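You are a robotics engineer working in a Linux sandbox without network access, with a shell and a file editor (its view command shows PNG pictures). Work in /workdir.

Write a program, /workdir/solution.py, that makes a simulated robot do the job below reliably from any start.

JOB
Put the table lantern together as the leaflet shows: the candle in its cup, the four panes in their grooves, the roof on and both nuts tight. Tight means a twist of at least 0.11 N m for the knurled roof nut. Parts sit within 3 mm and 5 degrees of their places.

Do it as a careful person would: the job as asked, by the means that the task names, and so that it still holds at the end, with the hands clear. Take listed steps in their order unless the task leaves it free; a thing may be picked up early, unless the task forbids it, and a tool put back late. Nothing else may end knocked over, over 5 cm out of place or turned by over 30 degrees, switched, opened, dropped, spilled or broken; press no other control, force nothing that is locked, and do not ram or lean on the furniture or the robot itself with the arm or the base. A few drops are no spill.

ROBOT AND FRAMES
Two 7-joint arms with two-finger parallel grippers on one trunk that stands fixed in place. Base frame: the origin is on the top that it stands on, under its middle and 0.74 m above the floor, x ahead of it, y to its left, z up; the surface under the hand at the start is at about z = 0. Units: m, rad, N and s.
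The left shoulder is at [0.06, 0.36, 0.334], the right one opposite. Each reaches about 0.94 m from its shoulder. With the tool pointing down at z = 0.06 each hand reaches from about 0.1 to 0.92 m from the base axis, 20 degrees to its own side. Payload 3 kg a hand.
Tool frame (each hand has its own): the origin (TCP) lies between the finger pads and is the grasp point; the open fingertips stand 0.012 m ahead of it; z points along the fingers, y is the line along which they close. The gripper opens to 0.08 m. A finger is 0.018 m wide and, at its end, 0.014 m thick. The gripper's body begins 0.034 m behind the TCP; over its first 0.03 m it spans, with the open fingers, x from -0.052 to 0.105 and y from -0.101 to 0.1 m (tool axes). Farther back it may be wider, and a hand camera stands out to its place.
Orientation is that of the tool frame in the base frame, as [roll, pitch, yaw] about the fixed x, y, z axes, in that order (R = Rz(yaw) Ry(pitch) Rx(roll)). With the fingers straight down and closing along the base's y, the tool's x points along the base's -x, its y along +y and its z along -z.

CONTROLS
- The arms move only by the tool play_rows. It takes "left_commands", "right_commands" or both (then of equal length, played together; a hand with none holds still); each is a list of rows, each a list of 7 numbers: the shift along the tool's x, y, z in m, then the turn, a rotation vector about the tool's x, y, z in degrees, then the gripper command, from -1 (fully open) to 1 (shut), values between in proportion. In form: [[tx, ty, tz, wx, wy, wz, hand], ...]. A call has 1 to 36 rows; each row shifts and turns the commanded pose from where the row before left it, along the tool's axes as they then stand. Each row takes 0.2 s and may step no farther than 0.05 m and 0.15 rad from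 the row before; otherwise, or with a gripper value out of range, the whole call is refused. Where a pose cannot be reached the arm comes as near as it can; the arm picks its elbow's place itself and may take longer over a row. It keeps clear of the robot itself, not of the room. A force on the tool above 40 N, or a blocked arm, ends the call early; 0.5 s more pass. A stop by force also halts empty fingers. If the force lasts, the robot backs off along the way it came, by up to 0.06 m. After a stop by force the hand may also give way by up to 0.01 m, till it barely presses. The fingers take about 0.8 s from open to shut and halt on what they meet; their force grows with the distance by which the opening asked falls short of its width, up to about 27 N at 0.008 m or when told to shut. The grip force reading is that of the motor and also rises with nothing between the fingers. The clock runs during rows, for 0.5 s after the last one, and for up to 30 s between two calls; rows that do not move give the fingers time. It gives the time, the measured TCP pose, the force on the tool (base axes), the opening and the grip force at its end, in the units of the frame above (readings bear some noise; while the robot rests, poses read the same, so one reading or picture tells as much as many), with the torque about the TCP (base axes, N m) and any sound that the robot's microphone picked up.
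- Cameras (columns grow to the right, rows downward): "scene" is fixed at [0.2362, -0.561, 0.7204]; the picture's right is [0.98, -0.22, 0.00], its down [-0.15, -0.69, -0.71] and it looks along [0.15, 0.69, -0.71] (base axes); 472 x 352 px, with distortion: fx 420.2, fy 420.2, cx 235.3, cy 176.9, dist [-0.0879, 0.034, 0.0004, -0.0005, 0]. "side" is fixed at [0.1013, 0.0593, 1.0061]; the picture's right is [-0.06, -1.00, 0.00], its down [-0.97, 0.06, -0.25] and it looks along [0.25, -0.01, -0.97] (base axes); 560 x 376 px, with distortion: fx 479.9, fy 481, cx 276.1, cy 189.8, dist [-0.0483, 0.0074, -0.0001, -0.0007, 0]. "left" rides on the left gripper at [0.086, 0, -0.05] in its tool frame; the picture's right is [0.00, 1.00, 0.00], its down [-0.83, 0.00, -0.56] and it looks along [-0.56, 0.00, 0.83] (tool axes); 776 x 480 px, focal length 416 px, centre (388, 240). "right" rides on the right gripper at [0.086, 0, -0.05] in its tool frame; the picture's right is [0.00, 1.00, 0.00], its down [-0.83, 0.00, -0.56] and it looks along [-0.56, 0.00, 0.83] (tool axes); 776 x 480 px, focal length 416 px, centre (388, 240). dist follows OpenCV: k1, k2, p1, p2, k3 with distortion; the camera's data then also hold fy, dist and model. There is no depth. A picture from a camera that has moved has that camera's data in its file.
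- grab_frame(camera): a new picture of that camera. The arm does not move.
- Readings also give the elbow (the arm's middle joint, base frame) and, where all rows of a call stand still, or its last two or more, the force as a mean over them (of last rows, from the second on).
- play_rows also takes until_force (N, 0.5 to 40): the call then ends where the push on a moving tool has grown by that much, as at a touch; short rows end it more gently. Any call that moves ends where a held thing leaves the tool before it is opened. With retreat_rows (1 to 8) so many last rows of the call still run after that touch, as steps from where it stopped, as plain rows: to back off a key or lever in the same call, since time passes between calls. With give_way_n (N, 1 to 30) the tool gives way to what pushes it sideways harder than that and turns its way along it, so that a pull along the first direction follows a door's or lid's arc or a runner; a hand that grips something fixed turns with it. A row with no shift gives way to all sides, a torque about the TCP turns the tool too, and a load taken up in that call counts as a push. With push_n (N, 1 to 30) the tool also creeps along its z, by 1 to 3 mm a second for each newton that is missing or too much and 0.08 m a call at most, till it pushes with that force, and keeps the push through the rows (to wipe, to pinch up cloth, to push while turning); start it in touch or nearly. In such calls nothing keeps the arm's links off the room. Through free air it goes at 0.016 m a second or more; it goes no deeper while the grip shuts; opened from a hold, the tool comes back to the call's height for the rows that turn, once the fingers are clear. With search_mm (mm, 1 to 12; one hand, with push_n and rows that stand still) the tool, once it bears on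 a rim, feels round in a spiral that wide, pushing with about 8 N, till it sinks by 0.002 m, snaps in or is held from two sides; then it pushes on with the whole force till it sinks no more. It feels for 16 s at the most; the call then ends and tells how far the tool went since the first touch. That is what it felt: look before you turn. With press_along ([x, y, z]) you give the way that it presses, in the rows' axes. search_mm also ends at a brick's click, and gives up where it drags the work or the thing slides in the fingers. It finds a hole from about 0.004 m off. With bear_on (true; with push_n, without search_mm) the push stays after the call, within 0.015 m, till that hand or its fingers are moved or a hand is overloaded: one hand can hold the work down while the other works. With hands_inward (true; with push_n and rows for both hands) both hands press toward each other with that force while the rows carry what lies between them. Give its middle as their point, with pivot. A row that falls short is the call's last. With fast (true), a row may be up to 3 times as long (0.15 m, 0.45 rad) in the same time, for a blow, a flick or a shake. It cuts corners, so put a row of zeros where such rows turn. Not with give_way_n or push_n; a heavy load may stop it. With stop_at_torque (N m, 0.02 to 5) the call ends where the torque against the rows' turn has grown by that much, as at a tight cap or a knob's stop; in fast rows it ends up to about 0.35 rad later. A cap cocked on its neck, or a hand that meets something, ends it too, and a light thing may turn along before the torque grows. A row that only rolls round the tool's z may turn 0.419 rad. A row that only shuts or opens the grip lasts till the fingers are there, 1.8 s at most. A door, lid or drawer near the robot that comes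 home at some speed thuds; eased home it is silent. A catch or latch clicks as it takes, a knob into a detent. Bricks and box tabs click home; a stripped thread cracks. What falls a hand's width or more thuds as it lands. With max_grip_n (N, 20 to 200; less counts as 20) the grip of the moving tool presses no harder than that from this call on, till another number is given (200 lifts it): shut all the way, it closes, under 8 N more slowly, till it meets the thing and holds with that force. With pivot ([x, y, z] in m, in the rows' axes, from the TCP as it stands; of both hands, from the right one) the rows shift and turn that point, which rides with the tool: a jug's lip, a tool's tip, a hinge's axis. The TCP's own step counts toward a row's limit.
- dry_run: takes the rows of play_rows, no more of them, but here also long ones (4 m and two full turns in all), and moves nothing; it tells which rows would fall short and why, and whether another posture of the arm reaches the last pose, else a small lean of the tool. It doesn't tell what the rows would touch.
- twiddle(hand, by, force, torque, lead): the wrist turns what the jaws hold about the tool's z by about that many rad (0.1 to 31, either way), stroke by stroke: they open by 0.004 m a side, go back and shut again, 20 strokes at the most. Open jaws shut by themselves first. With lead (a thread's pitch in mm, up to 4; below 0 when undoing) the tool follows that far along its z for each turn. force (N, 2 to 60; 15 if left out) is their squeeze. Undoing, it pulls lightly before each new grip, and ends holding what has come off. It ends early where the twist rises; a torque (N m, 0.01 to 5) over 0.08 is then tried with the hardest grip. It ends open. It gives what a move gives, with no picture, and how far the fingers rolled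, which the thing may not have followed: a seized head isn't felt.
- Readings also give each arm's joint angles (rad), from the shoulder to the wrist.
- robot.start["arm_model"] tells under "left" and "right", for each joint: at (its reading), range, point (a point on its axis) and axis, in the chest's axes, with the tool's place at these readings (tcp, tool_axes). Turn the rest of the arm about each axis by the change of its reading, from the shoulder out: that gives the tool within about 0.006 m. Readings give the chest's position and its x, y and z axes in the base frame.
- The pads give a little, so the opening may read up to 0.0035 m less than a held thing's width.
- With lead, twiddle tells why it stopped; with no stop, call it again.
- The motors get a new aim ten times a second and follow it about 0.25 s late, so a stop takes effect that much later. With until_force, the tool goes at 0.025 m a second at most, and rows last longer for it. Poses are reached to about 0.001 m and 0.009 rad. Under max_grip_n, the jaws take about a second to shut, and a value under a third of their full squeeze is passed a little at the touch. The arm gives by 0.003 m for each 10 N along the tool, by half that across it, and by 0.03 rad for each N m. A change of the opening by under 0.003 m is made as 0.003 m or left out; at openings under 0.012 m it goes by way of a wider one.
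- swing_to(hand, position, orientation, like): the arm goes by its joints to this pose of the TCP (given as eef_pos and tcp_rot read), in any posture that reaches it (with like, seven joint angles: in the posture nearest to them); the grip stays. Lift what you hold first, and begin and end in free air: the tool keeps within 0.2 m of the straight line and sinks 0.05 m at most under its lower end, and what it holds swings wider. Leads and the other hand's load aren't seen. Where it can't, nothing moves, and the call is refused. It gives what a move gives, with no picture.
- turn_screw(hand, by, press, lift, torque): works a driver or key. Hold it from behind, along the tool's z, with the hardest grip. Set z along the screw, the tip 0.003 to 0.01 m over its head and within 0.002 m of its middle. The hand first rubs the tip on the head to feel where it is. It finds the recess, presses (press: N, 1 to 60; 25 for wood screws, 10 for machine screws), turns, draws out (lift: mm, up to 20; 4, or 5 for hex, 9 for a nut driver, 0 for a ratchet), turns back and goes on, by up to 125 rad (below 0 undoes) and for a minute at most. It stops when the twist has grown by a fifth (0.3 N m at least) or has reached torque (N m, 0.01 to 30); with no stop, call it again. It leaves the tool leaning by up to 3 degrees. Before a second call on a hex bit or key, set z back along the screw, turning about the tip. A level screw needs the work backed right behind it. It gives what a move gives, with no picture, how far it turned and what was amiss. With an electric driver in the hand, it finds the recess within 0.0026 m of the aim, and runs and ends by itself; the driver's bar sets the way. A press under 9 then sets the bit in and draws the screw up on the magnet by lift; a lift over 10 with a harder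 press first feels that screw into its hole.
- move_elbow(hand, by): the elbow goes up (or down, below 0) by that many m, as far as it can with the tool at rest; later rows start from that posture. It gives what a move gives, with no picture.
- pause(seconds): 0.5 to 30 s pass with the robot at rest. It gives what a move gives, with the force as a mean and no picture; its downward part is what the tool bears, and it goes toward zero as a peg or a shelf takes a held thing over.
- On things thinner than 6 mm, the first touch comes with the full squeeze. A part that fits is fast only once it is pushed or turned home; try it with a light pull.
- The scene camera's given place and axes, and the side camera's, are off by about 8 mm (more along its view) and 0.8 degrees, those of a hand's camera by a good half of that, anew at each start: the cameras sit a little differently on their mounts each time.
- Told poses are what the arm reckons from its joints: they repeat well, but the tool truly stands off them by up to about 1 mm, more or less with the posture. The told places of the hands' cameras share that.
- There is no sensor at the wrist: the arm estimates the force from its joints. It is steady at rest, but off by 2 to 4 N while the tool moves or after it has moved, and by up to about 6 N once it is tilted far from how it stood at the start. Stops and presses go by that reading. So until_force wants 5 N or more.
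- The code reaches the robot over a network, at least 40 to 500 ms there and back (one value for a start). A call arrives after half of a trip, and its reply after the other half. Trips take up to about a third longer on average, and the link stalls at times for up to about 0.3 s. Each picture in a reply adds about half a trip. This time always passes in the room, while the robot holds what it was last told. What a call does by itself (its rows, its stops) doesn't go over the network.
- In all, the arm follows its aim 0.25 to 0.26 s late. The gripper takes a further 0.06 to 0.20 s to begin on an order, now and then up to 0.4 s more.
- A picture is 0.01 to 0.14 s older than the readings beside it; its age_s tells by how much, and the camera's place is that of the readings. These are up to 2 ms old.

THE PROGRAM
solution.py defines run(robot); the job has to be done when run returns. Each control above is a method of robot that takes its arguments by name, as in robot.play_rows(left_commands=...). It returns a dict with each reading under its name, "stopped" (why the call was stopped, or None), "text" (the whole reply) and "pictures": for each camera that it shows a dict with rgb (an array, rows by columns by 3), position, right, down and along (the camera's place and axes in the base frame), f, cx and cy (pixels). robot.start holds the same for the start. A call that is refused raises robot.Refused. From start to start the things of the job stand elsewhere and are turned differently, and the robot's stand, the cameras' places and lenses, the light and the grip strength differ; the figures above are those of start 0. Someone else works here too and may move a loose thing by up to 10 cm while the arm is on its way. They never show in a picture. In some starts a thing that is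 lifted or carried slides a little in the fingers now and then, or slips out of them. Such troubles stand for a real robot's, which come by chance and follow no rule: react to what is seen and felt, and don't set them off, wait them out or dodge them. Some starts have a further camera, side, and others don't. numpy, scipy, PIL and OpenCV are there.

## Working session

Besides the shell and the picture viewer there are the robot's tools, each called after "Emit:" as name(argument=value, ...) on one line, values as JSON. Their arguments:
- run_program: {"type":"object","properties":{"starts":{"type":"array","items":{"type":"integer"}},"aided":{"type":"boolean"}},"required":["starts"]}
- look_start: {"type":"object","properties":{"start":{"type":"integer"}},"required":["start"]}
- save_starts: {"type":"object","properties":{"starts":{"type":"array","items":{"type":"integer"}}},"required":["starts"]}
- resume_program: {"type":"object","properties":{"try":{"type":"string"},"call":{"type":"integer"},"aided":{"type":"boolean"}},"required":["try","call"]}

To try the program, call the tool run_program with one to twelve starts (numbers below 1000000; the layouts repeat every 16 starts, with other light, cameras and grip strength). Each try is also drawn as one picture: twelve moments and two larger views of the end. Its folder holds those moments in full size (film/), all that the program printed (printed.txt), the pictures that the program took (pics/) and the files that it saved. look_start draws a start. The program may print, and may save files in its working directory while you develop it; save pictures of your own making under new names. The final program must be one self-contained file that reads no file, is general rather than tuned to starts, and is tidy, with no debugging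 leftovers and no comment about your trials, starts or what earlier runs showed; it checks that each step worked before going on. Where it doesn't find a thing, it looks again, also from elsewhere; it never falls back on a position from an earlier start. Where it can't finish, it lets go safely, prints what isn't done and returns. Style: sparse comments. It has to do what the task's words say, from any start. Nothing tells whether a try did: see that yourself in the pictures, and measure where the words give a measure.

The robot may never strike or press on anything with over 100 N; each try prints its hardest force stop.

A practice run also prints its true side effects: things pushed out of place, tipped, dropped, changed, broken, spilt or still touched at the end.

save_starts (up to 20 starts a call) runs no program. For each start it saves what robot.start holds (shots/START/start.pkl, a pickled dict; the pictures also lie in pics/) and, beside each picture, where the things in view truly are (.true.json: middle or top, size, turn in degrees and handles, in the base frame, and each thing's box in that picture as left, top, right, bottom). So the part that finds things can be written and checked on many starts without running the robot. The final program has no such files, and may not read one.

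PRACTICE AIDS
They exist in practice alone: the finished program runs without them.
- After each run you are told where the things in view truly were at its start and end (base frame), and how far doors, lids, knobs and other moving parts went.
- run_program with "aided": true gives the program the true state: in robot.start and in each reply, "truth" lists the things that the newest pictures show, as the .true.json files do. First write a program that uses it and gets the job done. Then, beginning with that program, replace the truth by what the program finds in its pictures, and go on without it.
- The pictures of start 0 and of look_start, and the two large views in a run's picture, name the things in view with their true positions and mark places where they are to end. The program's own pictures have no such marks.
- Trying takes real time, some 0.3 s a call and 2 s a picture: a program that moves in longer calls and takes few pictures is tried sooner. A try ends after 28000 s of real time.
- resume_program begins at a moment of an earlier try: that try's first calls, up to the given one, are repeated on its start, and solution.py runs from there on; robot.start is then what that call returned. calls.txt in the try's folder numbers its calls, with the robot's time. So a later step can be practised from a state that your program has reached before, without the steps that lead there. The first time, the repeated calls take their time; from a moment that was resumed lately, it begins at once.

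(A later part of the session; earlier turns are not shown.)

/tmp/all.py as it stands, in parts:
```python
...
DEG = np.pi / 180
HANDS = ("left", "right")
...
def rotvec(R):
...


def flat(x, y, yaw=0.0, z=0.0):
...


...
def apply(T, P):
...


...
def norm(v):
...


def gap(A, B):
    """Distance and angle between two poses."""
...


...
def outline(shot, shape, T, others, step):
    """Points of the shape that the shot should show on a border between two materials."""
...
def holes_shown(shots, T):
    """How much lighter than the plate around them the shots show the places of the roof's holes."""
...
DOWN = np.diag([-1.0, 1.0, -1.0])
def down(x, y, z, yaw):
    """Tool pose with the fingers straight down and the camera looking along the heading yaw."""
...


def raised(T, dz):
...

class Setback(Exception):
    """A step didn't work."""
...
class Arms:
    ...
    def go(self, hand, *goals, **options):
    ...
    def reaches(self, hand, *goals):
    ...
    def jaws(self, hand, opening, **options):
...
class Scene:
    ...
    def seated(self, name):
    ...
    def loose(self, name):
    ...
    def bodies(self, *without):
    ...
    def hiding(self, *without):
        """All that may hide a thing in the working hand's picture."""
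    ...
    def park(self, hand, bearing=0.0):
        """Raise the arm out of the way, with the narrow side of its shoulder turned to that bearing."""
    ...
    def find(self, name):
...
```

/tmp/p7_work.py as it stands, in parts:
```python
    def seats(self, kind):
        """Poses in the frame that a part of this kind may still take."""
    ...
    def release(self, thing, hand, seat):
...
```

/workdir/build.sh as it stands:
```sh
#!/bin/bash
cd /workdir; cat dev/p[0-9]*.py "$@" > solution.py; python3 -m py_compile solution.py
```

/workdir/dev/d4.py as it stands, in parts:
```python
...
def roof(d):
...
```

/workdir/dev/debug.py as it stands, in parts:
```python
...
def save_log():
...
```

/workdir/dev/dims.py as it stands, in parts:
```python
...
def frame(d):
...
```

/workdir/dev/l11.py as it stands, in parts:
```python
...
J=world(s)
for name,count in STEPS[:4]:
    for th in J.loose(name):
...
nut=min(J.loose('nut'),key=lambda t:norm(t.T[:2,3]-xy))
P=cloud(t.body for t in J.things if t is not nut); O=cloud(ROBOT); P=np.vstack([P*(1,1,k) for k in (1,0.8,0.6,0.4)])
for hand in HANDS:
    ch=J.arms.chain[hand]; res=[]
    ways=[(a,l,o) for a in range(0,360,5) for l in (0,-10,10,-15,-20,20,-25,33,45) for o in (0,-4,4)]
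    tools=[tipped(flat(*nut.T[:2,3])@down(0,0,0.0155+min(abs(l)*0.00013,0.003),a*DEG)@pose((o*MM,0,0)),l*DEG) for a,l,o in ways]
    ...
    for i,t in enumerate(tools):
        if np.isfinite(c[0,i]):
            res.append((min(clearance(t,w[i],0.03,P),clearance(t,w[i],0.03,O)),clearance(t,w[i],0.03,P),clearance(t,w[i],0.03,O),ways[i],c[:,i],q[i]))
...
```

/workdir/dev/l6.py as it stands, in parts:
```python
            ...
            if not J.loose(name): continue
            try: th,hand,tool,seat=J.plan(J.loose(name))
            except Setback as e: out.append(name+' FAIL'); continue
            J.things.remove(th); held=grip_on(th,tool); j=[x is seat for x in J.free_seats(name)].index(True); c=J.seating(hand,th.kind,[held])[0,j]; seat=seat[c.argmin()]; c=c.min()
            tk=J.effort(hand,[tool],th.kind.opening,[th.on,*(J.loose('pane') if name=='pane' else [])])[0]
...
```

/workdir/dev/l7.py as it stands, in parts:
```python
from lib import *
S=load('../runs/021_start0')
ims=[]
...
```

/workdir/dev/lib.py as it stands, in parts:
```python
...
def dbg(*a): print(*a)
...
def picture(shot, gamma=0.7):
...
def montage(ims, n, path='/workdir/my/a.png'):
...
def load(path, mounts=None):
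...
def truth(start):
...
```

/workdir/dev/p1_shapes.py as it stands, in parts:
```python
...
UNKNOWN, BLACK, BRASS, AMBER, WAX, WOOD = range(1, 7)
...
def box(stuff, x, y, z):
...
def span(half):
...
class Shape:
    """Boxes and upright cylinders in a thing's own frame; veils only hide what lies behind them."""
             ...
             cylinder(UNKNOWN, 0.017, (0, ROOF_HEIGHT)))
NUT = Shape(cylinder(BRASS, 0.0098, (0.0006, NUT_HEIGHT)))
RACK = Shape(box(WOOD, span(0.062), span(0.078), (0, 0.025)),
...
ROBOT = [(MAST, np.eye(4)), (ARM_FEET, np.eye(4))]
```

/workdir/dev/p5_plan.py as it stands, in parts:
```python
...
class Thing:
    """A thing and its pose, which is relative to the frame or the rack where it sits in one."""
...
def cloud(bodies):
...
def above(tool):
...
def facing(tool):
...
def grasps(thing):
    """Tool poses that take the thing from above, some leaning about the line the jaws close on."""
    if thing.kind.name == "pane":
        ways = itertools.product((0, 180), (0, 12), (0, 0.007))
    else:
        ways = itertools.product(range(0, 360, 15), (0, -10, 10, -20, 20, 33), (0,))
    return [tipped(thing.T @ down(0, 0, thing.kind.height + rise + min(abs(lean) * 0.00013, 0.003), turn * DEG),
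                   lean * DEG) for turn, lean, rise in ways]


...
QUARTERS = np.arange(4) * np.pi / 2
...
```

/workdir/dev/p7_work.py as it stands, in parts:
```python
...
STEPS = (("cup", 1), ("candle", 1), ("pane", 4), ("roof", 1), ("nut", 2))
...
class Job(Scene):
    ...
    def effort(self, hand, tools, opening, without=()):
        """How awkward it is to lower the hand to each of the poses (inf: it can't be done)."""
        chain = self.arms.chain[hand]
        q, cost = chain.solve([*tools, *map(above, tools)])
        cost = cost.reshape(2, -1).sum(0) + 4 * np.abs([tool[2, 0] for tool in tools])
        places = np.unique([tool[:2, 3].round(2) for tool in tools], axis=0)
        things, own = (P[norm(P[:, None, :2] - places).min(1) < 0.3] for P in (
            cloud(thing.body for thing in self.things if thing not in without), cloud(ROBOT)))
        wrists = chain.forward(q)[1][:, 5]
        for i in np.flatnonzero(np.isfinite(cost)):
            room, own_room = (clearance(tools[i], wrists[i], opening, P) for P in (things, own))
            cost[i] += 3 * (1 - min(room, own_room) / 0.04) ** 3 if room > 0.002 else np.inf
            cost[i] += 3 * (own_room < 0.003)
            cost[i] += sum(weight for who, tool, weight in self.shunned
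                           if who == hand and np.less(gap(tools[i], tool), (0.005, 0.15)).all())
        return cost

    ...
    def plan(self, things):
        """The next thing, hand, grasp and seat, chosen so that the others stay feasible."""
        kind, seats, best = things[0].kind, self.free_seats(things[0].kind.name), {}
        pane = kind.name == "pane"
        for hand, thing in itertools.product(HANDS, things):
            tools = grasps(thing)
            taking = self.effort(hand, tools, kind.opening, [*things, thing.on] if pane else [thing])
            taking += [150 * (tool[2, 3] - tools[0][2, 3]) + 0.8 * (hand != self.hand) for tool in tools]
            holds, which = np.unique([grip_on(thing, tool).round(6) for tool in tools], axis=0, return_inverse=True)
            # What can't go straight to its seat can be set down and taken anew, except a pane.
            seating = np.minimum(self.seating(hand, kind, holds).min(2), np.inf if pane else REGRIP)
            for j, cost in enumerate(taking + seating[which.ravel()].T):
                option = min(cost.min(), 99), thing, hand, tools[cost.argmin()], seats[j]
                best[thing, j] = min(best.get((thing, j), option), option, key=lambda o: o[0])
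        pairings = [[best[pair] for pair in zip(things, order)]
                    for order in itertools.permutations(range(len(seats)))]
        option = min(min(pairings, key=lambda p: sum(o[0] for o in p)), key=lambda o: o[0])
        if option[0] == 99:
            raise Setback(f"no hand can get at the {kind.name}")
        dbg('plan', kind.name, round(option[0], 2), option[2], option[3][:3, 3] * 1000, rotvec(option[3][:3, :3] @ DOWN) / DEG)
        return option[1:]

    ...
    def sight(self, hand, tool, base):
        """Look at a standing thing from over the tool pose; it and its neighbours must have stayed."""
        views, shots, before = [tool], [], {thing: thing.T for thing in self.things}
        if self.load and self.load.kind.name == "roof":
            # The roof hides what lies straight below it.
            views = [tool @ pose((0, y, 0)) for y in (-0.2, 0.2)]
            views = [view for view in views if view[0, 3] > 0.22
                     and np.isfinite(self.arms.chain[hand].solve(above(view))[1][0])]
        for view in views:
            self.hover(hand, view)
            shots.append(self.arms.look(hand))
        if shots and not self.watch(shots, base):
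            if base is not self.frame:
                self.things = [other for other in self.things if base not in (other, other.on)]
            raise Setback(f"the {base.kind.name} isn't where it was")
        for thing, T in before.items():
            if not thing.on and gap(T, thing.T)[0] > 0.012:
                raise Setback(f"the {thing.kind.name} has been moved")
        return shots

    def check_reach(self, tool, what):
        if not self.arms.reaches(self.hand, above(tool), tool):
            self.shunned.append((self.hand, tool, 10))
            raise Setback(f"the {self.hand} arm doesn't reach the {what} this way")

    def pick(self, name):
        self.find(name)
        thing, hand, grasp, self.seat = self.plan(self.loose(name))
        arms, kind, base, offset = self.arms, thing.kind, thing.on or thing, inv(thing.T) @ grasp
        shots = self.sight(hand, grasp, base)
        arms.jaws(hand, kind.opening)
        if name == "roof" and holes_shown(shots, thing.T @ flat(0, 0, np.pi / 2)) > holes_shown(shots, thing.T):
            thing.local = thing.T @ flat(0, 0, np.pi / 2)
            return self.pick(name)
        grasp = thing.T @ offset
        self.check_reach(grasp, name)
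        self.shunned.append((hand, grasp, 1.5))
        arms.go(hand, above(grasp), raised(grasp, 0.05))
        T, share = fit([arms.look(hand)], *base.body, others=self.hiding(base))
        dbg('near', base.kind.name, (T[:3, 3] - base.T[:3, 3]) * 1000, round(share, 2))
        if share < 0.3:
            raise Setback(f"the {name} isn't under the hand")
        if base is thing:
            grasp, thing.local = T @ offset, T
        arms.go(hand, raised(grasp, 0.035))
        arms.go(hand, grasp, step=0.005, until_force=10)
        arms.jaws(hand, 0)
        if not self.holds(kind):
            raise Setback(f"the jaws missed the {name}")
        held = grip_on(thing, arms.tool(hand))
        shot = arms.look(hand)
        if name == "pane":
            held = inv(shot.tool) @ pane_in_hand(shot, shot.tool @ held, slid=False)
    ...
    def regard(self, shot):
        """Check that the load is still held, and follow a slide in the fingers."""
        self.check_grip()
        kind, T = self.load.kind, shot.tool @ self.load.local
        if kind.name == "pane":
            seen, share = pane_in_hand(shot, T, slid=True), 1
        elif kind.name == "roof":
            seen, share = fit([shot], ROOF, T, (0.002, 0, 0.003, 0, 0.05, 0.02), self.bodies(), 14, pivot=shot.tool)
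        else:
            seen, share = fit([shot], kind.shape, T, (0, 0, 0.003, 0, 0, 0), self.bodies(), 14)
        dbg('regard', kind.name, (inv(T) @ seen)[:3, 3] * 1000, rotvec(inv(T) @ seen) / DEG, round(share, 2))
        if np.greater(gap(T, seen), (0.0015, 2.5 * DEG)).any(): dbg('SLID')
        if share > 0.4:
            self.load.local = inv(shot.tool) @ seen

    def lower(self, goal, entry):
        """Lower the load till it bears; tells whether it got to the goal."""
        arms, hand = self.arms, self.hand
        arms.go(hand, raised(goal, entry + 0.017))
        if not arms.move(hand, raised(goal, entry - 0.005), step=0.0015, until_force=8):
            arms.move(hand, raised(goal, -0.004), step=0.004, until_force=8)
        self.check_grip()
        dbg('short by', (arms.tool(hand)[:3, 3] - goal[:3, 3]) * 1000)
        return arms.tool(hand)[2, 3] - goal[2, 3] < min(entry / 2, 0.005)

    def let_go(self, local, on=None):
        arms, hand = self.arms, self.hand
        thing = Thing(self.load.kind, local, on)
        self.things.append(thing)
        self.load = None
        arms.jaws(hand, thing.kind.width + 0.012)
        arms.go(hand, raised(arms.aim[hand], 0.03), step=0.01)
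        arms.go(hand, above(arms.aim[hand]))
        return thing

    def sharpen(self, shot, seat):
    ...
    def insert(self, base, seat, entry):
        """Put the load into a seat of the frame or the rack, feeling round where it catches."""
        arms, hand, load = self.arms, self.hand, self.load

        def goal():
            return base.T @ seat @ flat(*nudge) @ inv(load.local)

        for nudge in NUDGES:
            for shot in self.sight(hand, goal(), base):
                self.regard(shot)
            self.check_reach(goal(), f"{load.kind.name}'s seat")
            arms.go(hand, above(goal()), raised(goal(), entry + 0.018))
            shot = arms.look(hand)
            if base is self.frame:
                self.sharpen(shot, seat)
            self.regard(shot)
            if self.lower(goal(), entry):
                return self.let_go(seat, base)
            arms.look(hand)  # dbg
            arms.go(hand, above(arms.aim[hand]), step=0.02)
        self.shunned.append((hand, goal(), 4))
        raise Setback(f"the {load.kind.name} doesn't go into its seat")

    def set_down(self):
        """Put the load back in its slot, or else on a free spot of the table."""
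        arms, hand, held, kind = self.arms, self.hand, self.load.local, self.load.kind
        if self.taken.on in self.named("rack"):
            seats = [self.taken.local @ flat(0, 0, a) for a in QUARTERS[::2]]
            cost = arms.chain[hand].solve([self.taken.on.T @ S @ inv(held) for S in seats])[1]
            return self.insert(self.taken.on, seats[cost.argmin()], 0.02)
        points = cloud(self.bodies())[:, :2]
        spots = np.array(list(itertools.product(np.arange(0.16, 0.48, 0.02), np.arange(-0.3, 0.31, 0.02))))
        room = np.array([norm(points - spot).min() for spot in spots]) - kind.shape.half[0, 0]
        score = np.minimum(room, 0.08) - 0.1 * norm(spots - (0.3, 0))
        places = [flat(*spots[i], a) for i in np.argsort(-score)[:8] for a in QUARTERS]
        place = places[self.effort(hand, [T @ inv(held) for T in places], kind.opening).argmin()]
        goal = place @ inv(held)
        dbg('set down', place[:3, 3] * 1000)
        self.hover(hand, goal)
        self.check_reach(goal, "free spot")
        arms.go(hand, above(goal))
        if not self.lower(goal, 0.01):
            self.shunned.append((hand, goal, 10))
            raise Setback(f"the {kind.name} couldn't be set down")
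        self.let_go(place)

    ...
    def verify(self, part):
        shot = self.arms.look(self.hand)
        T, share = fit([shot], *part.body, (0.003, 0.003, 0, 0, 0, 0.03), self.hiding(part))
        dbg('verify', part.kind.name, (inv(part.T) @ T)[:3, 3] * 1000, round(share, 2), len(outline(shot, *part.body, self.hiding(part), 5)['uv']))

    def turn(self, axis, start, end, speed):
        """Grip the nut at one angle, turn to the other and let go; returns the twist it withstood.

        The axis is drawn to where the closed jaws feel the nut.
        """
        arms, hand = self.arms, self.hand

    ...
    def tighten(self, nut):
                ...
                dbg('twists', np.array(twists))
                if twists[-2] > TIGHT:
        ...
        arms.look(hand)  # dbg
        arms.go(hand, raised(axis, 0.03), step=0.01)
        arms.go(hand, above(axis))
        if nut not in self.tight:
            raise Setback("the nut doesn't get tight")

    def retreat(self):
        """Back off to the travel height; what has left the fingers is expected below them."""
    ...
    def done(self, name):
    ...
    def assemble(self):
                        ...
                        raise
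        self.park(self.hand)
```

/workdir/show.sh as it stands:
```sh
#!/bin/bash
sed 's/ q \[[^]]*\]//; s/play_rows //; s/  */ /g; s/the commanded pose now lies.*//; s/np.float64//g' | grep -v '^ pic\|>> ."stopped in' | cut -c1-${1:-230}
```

```bash
cd /workdir && cat > /tmp/sub.py <<'E'
def sub(f, a, b):
    f = '/workdir/dev/' + f
    s = open(f).read(); assert s.count(a) == 1, (f, a, s.count(a)); open(f, 'w').write(s.replace(a, b))
E
python3 - <<'E'
import sys; sys.path.insert(0,'/tmp')
from sub import sub
sub('p1_shapes.py', '''NUT = Shape(''', '''EAVES = Shape(box(UNKNOWN, span(0.066), span(0.066), (-0.13, 0)))
NUT = Shape(''')
sub('p5_plan.py', '''itertools.product(range(0, 360, 15), (0, -10, 10, -20, 20, 33), (0,))''', '''itertools.product(range(0, 360, 5), (0, -10, 10, -20, 20, 33), (0,))''')
W='p7_work.py'
sub(W, '''        things, own = (P[norm(P[:, None, :2] - places).min(1) < 0.3] for P in (
            cloud(thing.body for thing in self.things if thing not in without), cloud(ROBOT)))
''', '''        bodies = [thing.body for thing in self.things if thing not in without]
        bodies += [(EAVES, roof.T) for roof in self.seated("roof") if roof not in without]
        things, own = (P[norm(P[:, None, :2] - places).min(1) < 0.3] for P in (cloud(bodies), cloud(ROBOT)))
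''')
sub(W, '''if room > 0.002 else np.inf''', '''if room > 0.003 else np.inf''')
sub(W, '''(0.005, 0.15)).all())''', '''(0.005, 0.05)).all())''')
sub(W, '''        """The next thing, hand, grasp and seat, chosen so that the others stay feasible."""''',
 '''        """The next thing, its seat, a hand and its best grasps, such that the others stay feasible."""''')
sub(W, '''                option = min(cost.min(), 99), thing, hand, tools[cost.argmin()], seats[j]
''', '''                ranked = [tools[i] for i in np.argsort(cost)[:40] if np.isfinite(cost[i])]
                option = min(cost.min(), 99), thing, seats[j], hand, ranked
''')
sub(W, '''        if option[0] == 99:
            raise Setback(f"no hand can get at the {kind.name}")
        dbg('plan', kind.name, round(option[0], 2), option[2], option[3][:3, 3] * 1000, rotvec(option[3][:3, :3] @ DOWN) / DEG)
''', '''        dbg('plan', kind.name, round(option[0], 2), option[3], *[x for g in option[4][:1] for x in (g[:3, 3] * 1000, round(facing(g) / DEG), round(-np.arcsin(g[2, 0]) / DEG))])
''')
sub(W, '''        if self.load and self.load.kind.name == "roof":
            # The roof hides what lies straight below it.
''', '''        aslant = self.load and self.load.kind.name == "roof"
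        if aslant:
            # The roof hides what lies straight below it; from aside only a real move is believed.
''')
sub(W, '''        for thing, T in before.items():
            if not thing.on and''', '''        if aslant and np.less(gap(before[base], base.T), (0.002, 1.5 * DEG)).all():
            base.local = before[base]
        for thing, T in before.items():
            if not thing.on and''')
sub(W, '''    def check_reach(self, tool, what):
        if not self.arms.reaches(self.hand, above(tool), tool):
            self.shunned.append((self.hand, tool, 10))
            raise Setback(f"the {self.hand} arm doesn't reach the {what} this way")

    def pick(self, name):
        self.find(name)
        thing, hand, grasp, self.seat = self.plan(self.loose(name))
        arms, kind, base, offset = self.arms, thing.kind, thing.on or thing, inv(thing.T) @ grasp
        shots = self.sight(hand, grasp, base)
        arms.jaws(hand, kind.opening)
        if name == "roof" and holes_shown(shots, thing.T @ flat(0, 0, np.pi / 2)) > holes_shown(shots, thing.T):
            thing.local = thing.T @ flat(0, 0, np.pi / 2)
            return self.pick(name)
        grasp = thing.T @ offset
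        self.check_reach(grasp, name)
        self.shunned.append((hand, grasp, 1.5))
''', '''    def reachable(self, tools, what):
        """The first of the poses to which the hand can be lowered."""
        for tool in tools:
            if self.arms.reaches(self.hand, above(tool), tool):
                return tool
            dbg('no reach', round(facing(tool) / DEG), round(-np.arcsin(tool[2, 0]) / DEG))
            self.shunned.append((self.hand, tool, 10))
        raise Setback(f"the {self.hand} arm doesn't reach the {what} this way")

    def make_room(self):
        """Draw the lantern by its roof away from what stands closest to it."""
        arms, frame, (roof,) = self.arms, self.frame, self.seated("roof")
        points = cloud(self.bodies(frame, *(part for part in self.things if part.on is frame)))
        shift = max((flat(0.04 * np.cos(a), 0.04 * np.sin(a)) for a in np.arange(16) * np.pi / 8),
                    key=lambda S: np.abs(apply(inv(S @ frame.T), points)[:, :2]).max(1).min())
        dbg('make room', shift[:2, 3] * 1000)
        holds = [down(0, 0, roof.kind.height, a) for a in QUARTERS]
        cost = {hand: self.effort(hand, [roof.T @ hold for hold in holds], 0.05, [roof]) for hand in HANDS}
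        hand = min(HANDS, key=lambda hand: cost[hand].min())
        self.sight(hand, roof.T @ holds[cost[hand].argmin()], frame)
        arms.jaws(hand, roof.kind.opening)
        grasp = roof.T @ holds[cost[hand].argmin()]
        arms.go(hand, above(grasp), raised(grasp, 0.035))
        arms.go(hand, grasp, step=0.005, until_force=10)
        arms.jaws(hand, 0)
        if not self.holds(roof.kind):
            raise Setback("the jaws missed the roof")
        arms.go(hand, shift @ grasp, step=0.002)
        frame.local = shift @ frame.T
        self.release(roof.kind)

    def pick(self, name):
        self.find(name)
        thing, self.seat, hand, ranked = self.plan(self.loose(name))
        if not ranked:
            if name == "nut" and gap(thing.T, self.frame.T)[0] < 0.15:
                self.make_room()
            raise Setback(f"no hand could get at the {name}")
        arms, kind, base, offsets = self.arms, thing.kind, thing.on or thing, inv(thing.T) @ ranked
        if name == "roof":
            self.sight(hand, self.frame.T @ self.seat[0] @ offsets[0], self.frame)
        shots = self.sight(hand, ranked[0], base)
        arms.jaws(hand, kind.opening)
        if name == "roof" and holes_shown(shots, thing.T @ flat(0, 0, np.pi / 2)) > holes_shown(shots, thing.T):
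            thing.local = thing.T @ flat(0, 0, np.pi / 2)
            return self.pick(name)
        grasp = self.reachable(thing.T @ offsets, name)
        self.shunned.append((hand, grasp, 1.5))
''')
sub(W, '''            grasp, thing.local = T @ offset, T
''', '''            grasp, thing.local = T @ inv(thing.T) @ grasp, T
''')
sub(W, '''min(entry / 2, 0.005)''', '''min(entry / 3, 0.005)''')
sub(W, '''    def let_go(self, local, on=None):
        arms, hand = self.arms, self.hand
        thing = Thing(self.load.kind, local, on)
        self.things.append(thing)
        self.load = None
        arms.jaws(hand, thing.kind.width + 0.012)
        arms.go(hand, raised(arms.aim[hand], 0.03), step=0.01)
        arms.go(hand, above(arms.aim[hand]))
        return thing
''', '''    def release(self, kind):
        arms, hand = self.arms, self.hand
        arms.jaws(hand, kind.width + 0.012)
        arms.go(hand, raised(arms.aim[hand], 0.03), step=0.01)
        arms.go(hand, above(arms.aim[hand]))

    def let_go(self, local, on=None):
        thing = Thing(self.load.kind, local, on)
        self.things.append(thing)
        self.load = None
        self.release(thing.kind)
        return thing
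''')
sub(W, '''self.check_reach(goal(), f"{load.kind.name}'s seat")''', '''self.reachable([goal()], f"{load.kind.name}'s seat")''')
sub(W, '''self.check_reach(goal, "free spot")''', '''self.reachable([goal], "free spot")''')
sub(W, '''len(outline(shot, *part.body, self.hiding(part), 5)['uv']))
''', '''len(outline(shot, *part.body, self.hiding(part), 5)['uv']))
        if share < 0.25:
            self.lose(part)

    def lose(self, part):
        self.things.remove(part)
        raise Setback(f"the {part.kind.name} isn't in its seat")
''')
sub(W, '''        if share > 0.4:
            axis[:2, 3] = T[:2, 3]
''', '''        if share < 0.15:
            self.lose(nut)
        if share > 0.4:
            axis[:2, 3] = T[:2, 3]
''')
sub(W, '''        arms.go(hand, raised(axis, 0.03), step=0.01)
        arms.go(hand, above(axis))
''', '''        self.release(nut.kind)
''')
sub(W, '''        self.park(self.hand)
''', '''
    def withdraw(self):
        """Put down what is still held and take the hands clear."""
        for _ in range(4):
            try:
                if self.load:
                    self.set_down()
                for hand in HANDS:
                    self.park(hand)
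                return
            except Setback as setback:
                print(setback)
                self.retreat()
''')
E
cat > dev/p8_run.py <<'E'

def run(robot):
    job = Job(robot)
    try:
        job.assemble()
        print("The lantern is assembled.")
    except Setback as setback:
        missing = [f"{name} ({count - job.done(name)} of {count})" for name, count in STEPS if job.done(name) < count]
        print(f"Gave up: {setback}. Not done: {', '.join(missing)}.")
        dbg('GAVE UP', setback)
    job.withdraw()
E
cat > dev/t9.py <<'E'
_run = run
def run(robot):
    try:
        _run(robot)
    finally:
        save_log()
E
cd dev && python3 - <<'E'
s=open('l6.py').read()
s=s.replace("""            try: th,hand,tool,seat=J.plan(J.loose(name))
            except Setback as e: out.append(name+' FAIL'); continue
""","""            th,seat,hand,ranked=J.plan(J.loose(name))
            if not ranked: out.append(name+' FAIL'); continue
            tool=ranked[0]
""")
open('l6.py','w').write(s)
E
nproc; (for g in "0 1 2 3" "4 5 6 7" "8 9 10 11" "12 13 14 15"; do OMP_NUM_THREADS=1 python3 l6.py $g > /tmp/l6_${g%% *}.txt 2>&1 & done; wait); cat /tmp/l6_{0,4,8,12}.txt
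```

```text
2
0 cup r 0.4+1.7 | can l 0.0+0.3 | pan l 0.0+0.6 | pan l 0.5+0.6 | pan r 0.1+0.6 | pan r 0.3+0.6 | roo r 0.5+0.0 | nut r 0.5+1.4 | nut FAIL 44s
1 cup r 0.0+1.9 | can l 0.2+0.3 | pan l 0.6+0.6 | pan l 0.7+0.6 | pan l 2.1+0.2 S | pan r 2.2+0.4 S | roo r 0.0+0.6 | nut r 0.0+1.7 | nut l 3.1+2.0 L10 47s
2 cup r 2.1+1.6 | can r 0.0+0.6 | pan l 0.2+0.6 | pan l 0.6+0.6 | pan l 2.0+0.2 S | pan l 4.5+0.2 S | roo l 0.2+0.0 | nut l 0.2+1.4 | nut l 3.4+2.7 L20 53s
3 cup l 0.8+1.4 | can l 0.2+0.3 | pan r 0.3+1.2 | pan r 0.8+1.1 | pan l 1.7+0.6 | pan l 1.7+0.6 | roo l 0.0+0.0 | nut l 0.2+1.4 | nut l 0.7+1.4 36s
4 cup l 0.5+1.4 | can l 0.0+0.3 | pan r 0.0+1.0 | pan r 0.2+1.1 | pan l 2.7+1.3 L-12 | pan l 3.4+1.4 L-12 | roo l 0.0+0.0 | nut l 0.0+1.4 | nut l 1.9+2.0 L10 46s
5 cup r 0.0+1.4 | can r 0.0+0.3 | roo r 0.0+0.0 | nut r 0.0+1.4 | nut r 0.0+1.4 39s
6 cup l 0.1+1.4 | can r 0.0+1.0 | pan r 0.0+0.7 | pan r 0.1+0.9 | pan r 0.0+1.7 | pan l 1.6+1.3 L-12 | roo l 0.0+0.0 | nut l 0.2+1.4 | nut r 0.0+1.7 42s
7 cup l 1.8+1.4 | can r 2.0+2.2 L-10 | pan r 0.3+0.6 | pan r 0.0+1.3 | pan l 0.1+0.6 | pan l 1.0+0.6 | roo l 0.9+0.0 | nut r 0.0+1.6 | nut r 3.1+2.9 L20 52s
8 cup r 0.4+1.5 | can r 0.0+0.5 | pan l 0.2+0.6 | pan l 0.4+0.6 | pan l 1.5+0.6 | pan l 2.0+0.2 S | roo r 0.0+0.1 | nut r 0.0+1.5 | nut r 0.1+1.6 36s
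9 cup r 0.4+1.4 | can r 0.1+0.3 | roo r 0.1+0.0 | nut r 0.2+1.4 | nut r 0.3+1.4 33s
10 cup l 1.9+1.4 | can l 1.9+0.3 | pan l 0.1+0.6 | pan l 0.2+0.6 | pan l 0.5+0.6 | pan l 0.6+0.6 | roo l 1.1+0.0 | nut l 2.0+2.0 L10 | nut FAIL 59s
11 cup r 0.4+1.8 | can r 0.1+0.8 | pan r 0.5+0.7 | pan r 0.2+1.2 | pan l 0.9+0.6 | pan l 1.4+1.5 L-12 | roo r 0.0+0.5 | nut r 0.3+1.5 | nut l 4.4+2.1 L10 50s
12 cup r 1.1+1.4 | can r 0.0+0.4 | pan l 0.0+0.6 | pan l 0.0+0.6 | pan l 0.2+0.6 | pan l 2.0+0.2 S | roo l 0.4+0.0 | nut r 0.0+1.4 | nut r 1.7+2.9 L20 45s
13 cup r 1.1+1.4 | can r 0.0+0.4 | pan l 0.0+0.6 | pan l 0.0+0.6 | pan l 0.1+0.6 | pan l 0.2+0.6 | roo l 0.2+0.0 | nut r 0.0+1.4 | nut FAIL 49s
14 cup r 0.8+1.4 | can r 0.0+0.3 | pan r 0.0+0.6 | pan r 0.2+0.7 | pan r 0.6+0.6 | pan l 0.0+0.6 | roo r 1.0+0.0 | nut r 1.1+1.4 | nut l 1.0+1.4 52s
15 cup l 1.2+1.4 | can l 0.5+0.3 | pan l 0.0+0.6 | pan l 0.0+0.6 | pan l 0.0+0.6 | pan l 0.0+0.6 | roo r 0.0+0.0 | nut r 0.1+1.4 | nut r 0.1+1.4 36s
```

```bash
cd /workdir && ./build.sh dev/debug.py dev/t9.py
```

```text
(no output)
```

Emit:
run_program(starts=[10,2], aided=true)

```text
start 10: the program ran to its end; ended at 1115 s after 613 calls; force stops 0; side effects: none; picture: runs/027_start10/film.png
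truly, at the start (base frame, m): candle cup middle [0.109, 0.015, 0.013], turned -33.0 degrees; lantern candle middle [0.144, -0.227, 0.039], turned 35.0 degrees; amber pane middle [0.235, -0.297, 0.065], turned -109.0 degrees; amber pane middle [0.273, -0.31, 0.065], turned -109.0 degrees; amber pane middle [0.31, -0.323, 0.065], turned -109.0 degrees; amber pane middle [0.351, -0.337, 0.065], turned -109.0 degrees; lantern roof middle [0.273, 0.13, 0.029], turned -88.0 degrees; knurled roof nut middle [0.366, -0.035, 0.007], turned -56.0 degrees; knurled roof nut middle [0.17, -0.062, 0.007], turned -162.0 degrees; leaflet middle [0.562, -0.054, 0.133], turned -103.0 degrees; pane rack middle [0.293, -0.317, 0.013], turned -109.0 degrees; reserved sign middle [0.672, -0.613, 0.025], turned -88.0 degrees; lantern frame middle [0.264, -0.128, 0.076], turned -88.0 degrees
truly, at the end (base frame, m): candle cup middle [0.27, -0.129, 0.031], turned 116.0 degrees; lantern candle middle [0.271, -0.129, 0.061], turned 48.0 degrees; amber pane middle [0.322, -0.123, 0.078], turned -83.0 degrees; amber pane middle [0.263, -0.078, 0.078], turned -173.0 degrees; amber pane middle [0.277, -0.181, 0.078], turned -173.0 degrees; amber pane middle [0.219, -0.136, 0.078], turned -83.0 degrees; lantern roof middle [0.27, -0.13, 0.167], turned 97.0 degrees; knurled roof nut middle [0.33, -0.176, 0.148], turned 170.0 degrees; knurled roof nut middle [0.21, -0.083, 0.148], turned -160.0 degrees
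the left arm stopped: fell short
the left arm stopped: fell short
the left arm stopped: fell short
the left arm stopped: fell short
the left arm stopped: fell short
the left arm stopped: fell short
The lantern is assembled.

start 2: the program ran to its end; ended at 312 s after 135 calls; force stops 0; side effects: none; picture: runs/027_start2/film.png
truly, at the start (base frame, m): candle cup middle [0.388, -0.184, 0.013], turned 62.0 degrees; lantern candle middle [0.215, 0.141, 0.039], turned 120.0 degrees; amber pane middle [0.203, -0.315, 0.065], turned -105.0 degrees; amber pane middle [0.242, -0.326, 0.065], turned -105.0 degrees; amber pane middle [0.281, -0.337, 0.065], turned -105.0 degrees; amber pane middle [0.323, -0.348, 0.065], turned -105.0 degrees; lantern roof middle [0.392, 0.211, 0.029], turned -129.0 degrees; knurled roof nut middle [0.14, 0.009, 0.007], turned -73.0 degrees; knurled roof nut middle [0.088, -0.016, 0.007], turned -19.0 degrees; leaflet middle [0.633, -0.094, 0.133], turned -88.0 degrees; pane rack middle [0.263, -0.332, 0.013], turned -105.0 degrees; reserved sign middle [0.737, -0.541, 0.025], turned -85.0 degrees
truly, at the end (base frame, m): candle cup middle [0.308, -0.074, 0.031], turned -75.0 degrees; lantern candle middle [0.305, -0.125, 0.036], turned -124.0 degrees; amber pane middle [0.203, -0.315, 0.065], turned -105.0 degrees; amber pane middle [0.242, -0.326, 0.065], turned -105.0 degrees; amber pane middle [0.281, -0.337, 0.065], turned -105.0 degrees; amber pane middle [0.323, -0.348, 0.065], turned -105.0 degrees; lantern roof middle [0.392, 0.211, 0.029], turned -129.0 degrees; knurled roof nut middle [0.14, 0.009, 0.007], turned -73.0 degrees; knurled roof nut middle [0.088, -0.016, 0.007], turned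 -19.0 degrees
the right arm stopped: stopped in row 8 (right hand): the held thing left the tool; the commanded pose is now the measured one
the candle isn't where it was
no hand could get at the candle
no hand could get at the candle
no hand could get at the candle
no hand could get at the candle
no hand could get at the candle
no hand could get at the candle
Gave up: no hand could get at the candle. Not done: candle (1 of 1), pane (4 of 4), roof (1 of 1), nut (2 of 2).
```

```bash
cd /workdir; grep -n "plan candle" -A32 runs/027_start2/debug.txt | head -50 | cut -d- -f2- | ./show.sh 200; python3 dev/rep.py runs/027_start2 | sed -n '8,24p'
```

```text
115 0
 [61 158.1] swing_to left p [507.7 568.3 972. ] r [-17.23 -66.26 9.9 ] F [ 3.4 -1.8 -3.8] M [-0.41, -0.3, 0.31] open 0.08 0.1 
 [62 160.4] swing_to right p [214.3 140.4 319.8] r [ 11.99 7.69 -114.48] F [ 0.9 -2.3 3.2] M [0.01, 0.16, 0.1] open 0.0559 0.0 
track candle [214.38 140.93 -0. ] -0.0 moved [-0.59 0.76 -0. ] 0.76
 [64 162.8] right p [215.2 140.1 320.2] r [ 12.06 7.57 -114.44] F [ 0.8 -2.7 2.2] M [0.0, 0.18, 0.09] open 0.0559 0.1 
 [66 166.5] right p [214.1 140.8 109.4] r [ 0.02 -0.28 -114.85] F [ 0.1 -0.6 1.9] M [-0.3, 0.15, 0.24] open 0.0559 0.0 
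near candle [ 1.14 -0.14 -0. ] 0.46
 [68 168.8] right p [215.6 140.5 94.9] r [ 0.02 -0.28 -114.85] F [ 0.1 -2.1 2.9] M [0.02, 0.02, 0.13] open 0.0559 0.0 
 [69 171.4] right {'until_force': 10} p [215.3 141. 59.7] r [ 0.13 -0.21 -114.85] F [ 2.1 -0.4 3. ] M [-0.02, 0.33, 0.35] open 0.0559 0.0 
 [70 173.4] right p [215.4 141. 59.9] r [ 0.13 -0.21 -114.85] F [ 2.2 -0.5 3.1] M [-0.06, 0.34, 0.34] open 0.0354 42.4 
closed [0.06 0.06 0. ] 0.19
held [-0.15 0. 59.9 ]
 [72 176.3] right p [215.1 140.3 89.1] r [ 0.13 -0.21 -114.85] F [ 1.6 -2. 3.4] M [0.03, 0.2, 0.12] open 0.0345 41.9 
 [73 179.0] right p [215.1 140.5 319.5] r [ 0.02 -0.28 -114.85] F [ 1. -1.1 1.8] M [-0.02, 0.25, 0.09] open 0.0345 41.9 
seat candle [ 0. 0. 22.3] 90 0.54
 [74 181.4] swing_to right p [307.9 -74.2 320.3] r [ 18.65 0.69 -174.45] F [ 2. -1.3 0. ] M [-0.09, 0.44, 0.14] open 0.0345 41.8 
track frame [307.12 -73.65 0. ] 94.56 moved [-0.52 -0.02 -0. ] 0.95
regard candle [-0. -0. -0.32] [ 0. -0. 0.] 0.2
 [77 186.3] right p [307.3 -73.4 121.7] r [ 0.01 -0.32 -175.47] F [ 0.7 -1.5 2.5] M [0.1, 0.27, 0.18] open 0.0345 42.3 
near frame [0.82 0.15 0. ] 0.86
regard candle [-0. -0. -0.99] [ 0. -0. -0.] 0.14
 [79 189.4] right p [307.1 -73.7 120.7] r [ 0.01 -0.32 -175.47] F [ 1.1 -0.2 2.5] M [-0.11, 0.32, 0.18] open 0.0345 42.2 
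 [80 193.2] right {'until_force': 8} p [307.6 -73.1 103.2] r [ 0.01 -0.32 -175.47] F [ 2.4 -1.4 2.9] M [-0.02, 0.43, 0.23] open 0.0345 42.1 stopped in row 14 (right hand): the force on the tool change
short by [-0.47 0.18 21. ]
 [82 197.3] right p [307.9 -73.8 319.8] r [ 0.02 -0.4 -175.47] F [ 2.8 -2.5 3.9] M [0.1, 0.45, 0.02] open 0.0345 42.6 
 [83 198.9] swing_to right p [307.9 -73.6 320.2] r [ 18.33 0.39 -174.67] F [-0.7 0. 1.1] M [-0.2, 0.23, -0.09] open 0.0345 41.8 
-
75.13 60. ] 90 0
 [116 264.9] swing_to right p [306.6 -75.2 319.5] r [-9.06 9.45 89.22] F [ 0.7 -2.1 0.2] M [0.16, 0.2, 0.0] open 0.0 29.0 
track candle [306.77 -75.13 0. ] -175.42 moved [0. 0. 0.] 0.0
track candle [ 320.29 -139.87 -0. ] -175.42 moved [ 13.51 -64.75 -0. ] 0.33
SETBACK the candle isn't where it was
 [119 268.5] right p [306.6 -75.3 319.5] r [-9.39 9.31 89.24] F [ 0.4 -0.8 1.8] M [0.09, 0.17, 0.01] open 0.014 0.0 
 [120 271.5] swing_to right p [ 258.4 -120.5 458.1] r [ 0.03 36.1 -0.34] F [ 2. -2. 0.8] M [-0.03, 0.29, -0.13] open 0.014 0.0 
 [122 274.3] swing_to right p [ 328.9 -120.8 530.1] r [-0.21 26.3 0.07] F [ 2.7 -2. 2.6] M [-0.09, 0.26, -0.17] open 0.014 0.1 
 cand candle [577.09 382.59 -0. ] -0.0 0.6 0.17
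 cand candle [ 318.18 -137.6 -0. ] -0.0 0.57 0.49
 cand candle [626.82 394.71 -0. ] 0.0 0.55 0.17
 cand candle [675.97 392.85 -0. ] -0.0 0.47 0.18
16 near frame [0.27 -0.01 0.] 0.56
16 regard cup [-0. -0. -1.13] [0. -0. 0.] 0.49 TRUE [ 0.1  0.4 12.3] tilt 0
16 short by [-0.25 0.28 0.49]
17 verify cup [0.91 -0.27 0.] 0.61 49
17 plan candle 0.53 right [214.96 140.16 60.] -115 0
18 track candle [214.38 140.93 -0.] -0.0 moved [-0.59 0.76 -0.] 0.76
19 near candle [1.14 -0.14 -0.] 0.46
20 closed [0.06 0.06 0.] 0.19
20 held [-0.15 0. 59.9] TRUE [-0.3 -0.1 20.9] tilt 0
21 track frame [307.12 -73.65 0.] 94.56 moved [-0.52 -0.02 -0.] 0.95
21 regard candle [-0. -0. -0.32] [0. -0. 0.] 0.2 TRUE [ 0.5  0.1 42.4] tilt 12
22 near frame [0.82 0.15 0.] 0.86
22 regard candle [-0. -0. -0.99] [0. -0. -0.] 0.14 TRUE [ 0.7  0.7 42.3] tilt 0
22 short by [-0.47 0.18 21.]
24 track frame [306.98 -73.5 0.] 94.61 moved [-0.96 0. -0.] 0.95
24 regard candle [-0. -0. 0.] [0. -0. -0.] 0.2 TRUE [ 0.9  0.2 42.6] tilt 12
25 near frame [0.93 -0.25 0.] 0.82
```

```bash
cd /workdir && python3 dev/rep.py runs/027_start10 'make' 'no reach' swing | grep -v 'track\|closed\|regard\|near f\|near r' | cut -c1-130;  grep -n "SETBACK" -B3 runs/027_start10/debug.txt | head -14 | cut -c1-330
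```

```text
11 plan cup 4.1 left [108.51 16.58 24.] -140 0
13 near cup [-0.54 -0.11 -0.] 0.92
14 held [-0.12 0.24 23.9] TRUE [ 0.9  0.2 10.9] tilt 0
16 short by [0.48 -0.4 0.42]
17 verify cup [0.67 0.27 0.] 0.51 49
17 plan candle 2.21 left [144.31 -226.05 60.] -110 0
18 no reach -110 0
19 near candle [0.28 -0.2 -0.] 0.39
20 held [1. 0. 59.2] TRUE [ 0.2  0.1 20.2] tilt 0
22 short by [0.15 -0.84 0.8]
23 verify candle [0.4 -0.31 0.] 0.9 31
23 plan pane 0.66 left [273.81 -311.46 112.] -109 0
26 held [-0.75 -0. 106.7] TRUE [-0.4  0.1 46.5] tilt 0
28 short by [-0.36 -0.85 -0.22]
29 verify pane [0.82 0.1 0.] 0.94 63
29 plan pane 0.76 left [311.89 -323.53 112.] -109 0
32 held [-0.96 -0. 106.8] TRUE [-0.2  0.8 47.1] tilt 0
34 short by [-0.18 -0.57 0.19]
35 verify pane [0.43 0.4 0.] 0.98 63
35 plan pane 1.03 left [236.07 -297.11 112.] -109 0
38 held [-0.72 -0. 106.9] TRUE [ 0.6  0.4 47.1] tilt 0
40 short by [-0.04 -1.14 -0.46]
41 verify pane [0.27 0.32 0.] 1.0 63
41 plan pane 1.14 left [348.93 -337.1 112.] -109 0
44 held [-0.63 -0. 107.3] TRUE [ 0.1  0.2 47.3] tilt 0
46 short by [-0.14 -1.31 0.07]
47 verify pane [1.64 0.01 0.] 0.96 62
47 plan roof 1.09 left [274.39 129.87 47.] 142 0
49 plan roof 1.12 left [272.81 129.57 47.] 142 0
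53 held [-0.24 0.11 47.] TRUE [-0.9 -0.1 17.8] tilt 0
55 short by [-0.42 0.12 0.31]
56 verify roof [0.37 0.29 -0.] 0.96 232
56 plan nut 4.25 left [366.94 -34.82 16.8] -95 10
58 near nut [-0.41 0.18 -0.] 1.0
59 held [2.33 0. 16.85] TRUE [1.  0.3 9.9] tilt 0
61 short by [0.34 -0.05 0.72]
62 verify nut [-0.33 -0.32 0.] 0.98 48
64 near nut [0.28 -0.32 0.] 0.92
64 twists [0. 0.1 0.13 0.16]
65 plan nut 99 left
65 make room [36.96 15.31]
66 SETBACK the left arm stopped: fell short
67 plan nut 99 left
67 make room [36.96 15.31]
68 SETBACK the left arm stopped: fell short
69 plan nut 99 left
69 make room [36.96 15.31]
70 SETBACK the left arm stopped: fell short
71 plan nut 99 left
71 make room [36.96 15.31]
72 SETBACK the left arm stopped: fell short
73 plan nut 99 left
73 make room [36.96 15.31]
74 SETBACK the left arm stopped: fell short
75 plan nut 99 left
75 make room [28.28 28.28]
76 SETBACK the left arm stopped: fell short
77 plan nut 7.52 left [170.28 -61.67 18.1] -75 20
79 near nut [-0.34 -0.07 -0.] 0.92
80 held [5.8 0. 17.15] TRUE [ 3.6  0.8 10.5] tilt 0
82 short by [-0.16 0.25 0.85]
83 verify nut [-1.25 0.07 -0.] 0.92 40
85 near nut [-0.95 -0.55 0.] 0.88
85 twists [0.01 0.08 0.1 0.11]
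85 twists [0. 0.07 0.1 0.15]
85 twists [-0.04 0. 0.13 0.16]
563-   [374 677.8] play_rows left {'until_force': 10} p [ 264.  -127.2  184.9] r [ -0.03   0.03 -88.15] F [0.5 1.1 0.2] M [-0.1, 0.04, 0.24] open 0.0556 0.0 q [ 1.13  0.15  0.04  2.29 -0.01  0.7  -0.36] 
564-   [375 679.4] play_rows left  p [ 263.9 -127.3  185.9] r [ -0.03   0.03 -88.27] F [0.1 1.7 1.2] M [-0.17, 0.25, 0.12] open 0.0335 21.2 q [ 1.13  0.15  0.04  2.29 -0.01  0.7  -0.36] 
565-   [376 684.3] play_rows left  p [ 296.8 -118.8  196.3] r [ -1.01  -0.26 -88.21] F [-12.8 -11.7  18. ] M [-0.1, 0.21, 0.47] open 0.0333 21.1 q [ 1.08  0.15  0.03  2.27  0.02  0.72 -0.44] 
566:SETBACK the left arm stopped: fell short
--
577-   [384 704.4] play_rows left {'until_force': 10} p [ 264.4 -128.9  184.9] r [ -0.16   0.16 -87.87] F [0.1 0.4 0.8] M [-0.17, -0.01, 0.21] open 0.0562 0.1 q [ 1.16  0.16  0.02  2.28  0.    0.7  -0.36] 
578-   [385 705.9] play_rows left  p [ 264.9 -129.1  185.1] r [ -0.16   0.16 -87.98] F [1.5 0.5 0. ] M [-0.1, -0.44, 0.24] open 0.0335 21.1 q [ 1.16  0.16  0.02  2.28  0.    0.7  -0.36] 
579-   [386 710.8] play_rows left  p [ 296.1 -120.8  195.7] r [ -0.87  -0.12 -87.81] F [-13.1 -10.9  18.3] M [-0.16, 0.24, 0.36] open 0.0333 21.5 q [ 1.11  0.15  0.    2.26  0.02  0.72 -0.44] 
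580:SETBACK the left arm stopped: fell short
--
591-   [394 730.5] play_rows left {'until_force': 10} p [ 264.  -130.5  185.3] r [  0.01   0.34 -87.7 ] F [-0.2  1.3  0.9] M [-0.35, 0.02, 0.28] open 0.0562 0.0 q [ 1.09  0.16  0.09  2.28 -0.02  0.71 -0.34] 
592-   [395 732.0] play_rows left  p [ 265.8 -130.5  185.5] r [ -0.08   0.25 -87.7 ] F [1.  0.8 0.4] M [-0.14, -0.08, 0.11] open 0.0333 20.7 q [ 1.09  0.17  0.08  2.27 -0.02  0.7  -0.34] 
593-   [396 736.7] play_rows left  p [ 296.4 -123.   195.3] r [ -0.97   0.05 -87.7 ] F [-11.8 -11.7  17.9] M [-0.28, 0.45, 0.38] open 0.0333 21.3 q [ 1.04  0.16  0.07  2.25  0.01  0.72 -0.42] 
594:SETBACK the left arm stopped: fell short
```

```bash
cd /workdir/dev && cat > v8.py <<'E'
from lib import *
ims=[]
for a in sys.argv[1:]:
    run,ids=a.split(':'); S=load('../runs/'+run)
    for i in map(int,ids.split(',')):
        im=picture(S[i])[130:480,238:538].copy(); cv2.putText(im,f'{run[-2:]}:{i}',(5,20),0,0.7,(0,255,0),2); ims.append(im)
montage(ims,5)
E
python3 v8.py 027_start2:19,20,21,22,23 027_start10:20,21,22 025_start1:20,21,22 025_start3:26,27,28 025_start4:30
python3 - <<'E'
s=open('l11.py').read()
s=s.replace("for name,count in STEPS[:4]:","for name,count in STEPS[:int(sys.argv[3])]:")
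s=s.replace("P=np.vstack([P*(1,1,k) for k in (1,0.8,0.6,0.4)])","P=np.vstack([P,cloud([(EAVES,r.T) for r in J.seated('roof')])]); print(apply(inv(J.frame.T),nut.T[:3,3])*1000)")
s=s.replace("(0,-10,10,-15,-20,20,-25,33,45) for o in (0,-4,4)","(0,-10,10,-20,20,-25,33) for o in (0,4)").replace("[:10]","[:2]").replace("if np.isfinite(c[0,i])","if np.isfinite(c[:,i]).all()").replace(",q[i]))","))")
open('l11.py','w').write(s)
E
python3 - <<'E'
from lib import *
for s in (0,13): print(s,[(t['name'].split()[-1],[round(x*1000) for x in t['centre'][:2]],t['yaw']) for t in truth(s) if t['name'].split()[-1] in ('nut','frame')])
E
for k in 0 4; do python3 l11.py 10 170,-62 $k; done
```

```text
0 [('nut', [212, 108], -120.0), ('nut', [351, 67], 14.0), ('frame', [345, -32], -85.0)]
13 [('nut', [247, 248], 155.0), ('nut', [432, -30], -164.0), ('frame', [332, -57], -91.0)]
[-69.24 -91.64   0.  ]
left 864
   3.6 20.3 (115, 20, 0) [0.42 0.04]
   3.4 7.8 (285, -20, 4) [0.48 0.05]
right 885
   7.2 11.9 (30, -20, 4) [3.06 0.94]
   5.3 7.8 (25, -25, 4) [2.52 1.14]
[-69.24 -91.64   0.  ]
left 864
   2.7 3.3 (305, -25, 0) [0.91 0.12]
   2.0 5.8 (290, -20, 4) [0.47 0.05]
right 885
   2.3 2.5 (285, -25, 4) [0.16 0.89]
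   1.3 7.8 (285, -20, 4) [0.2  1.04]
```

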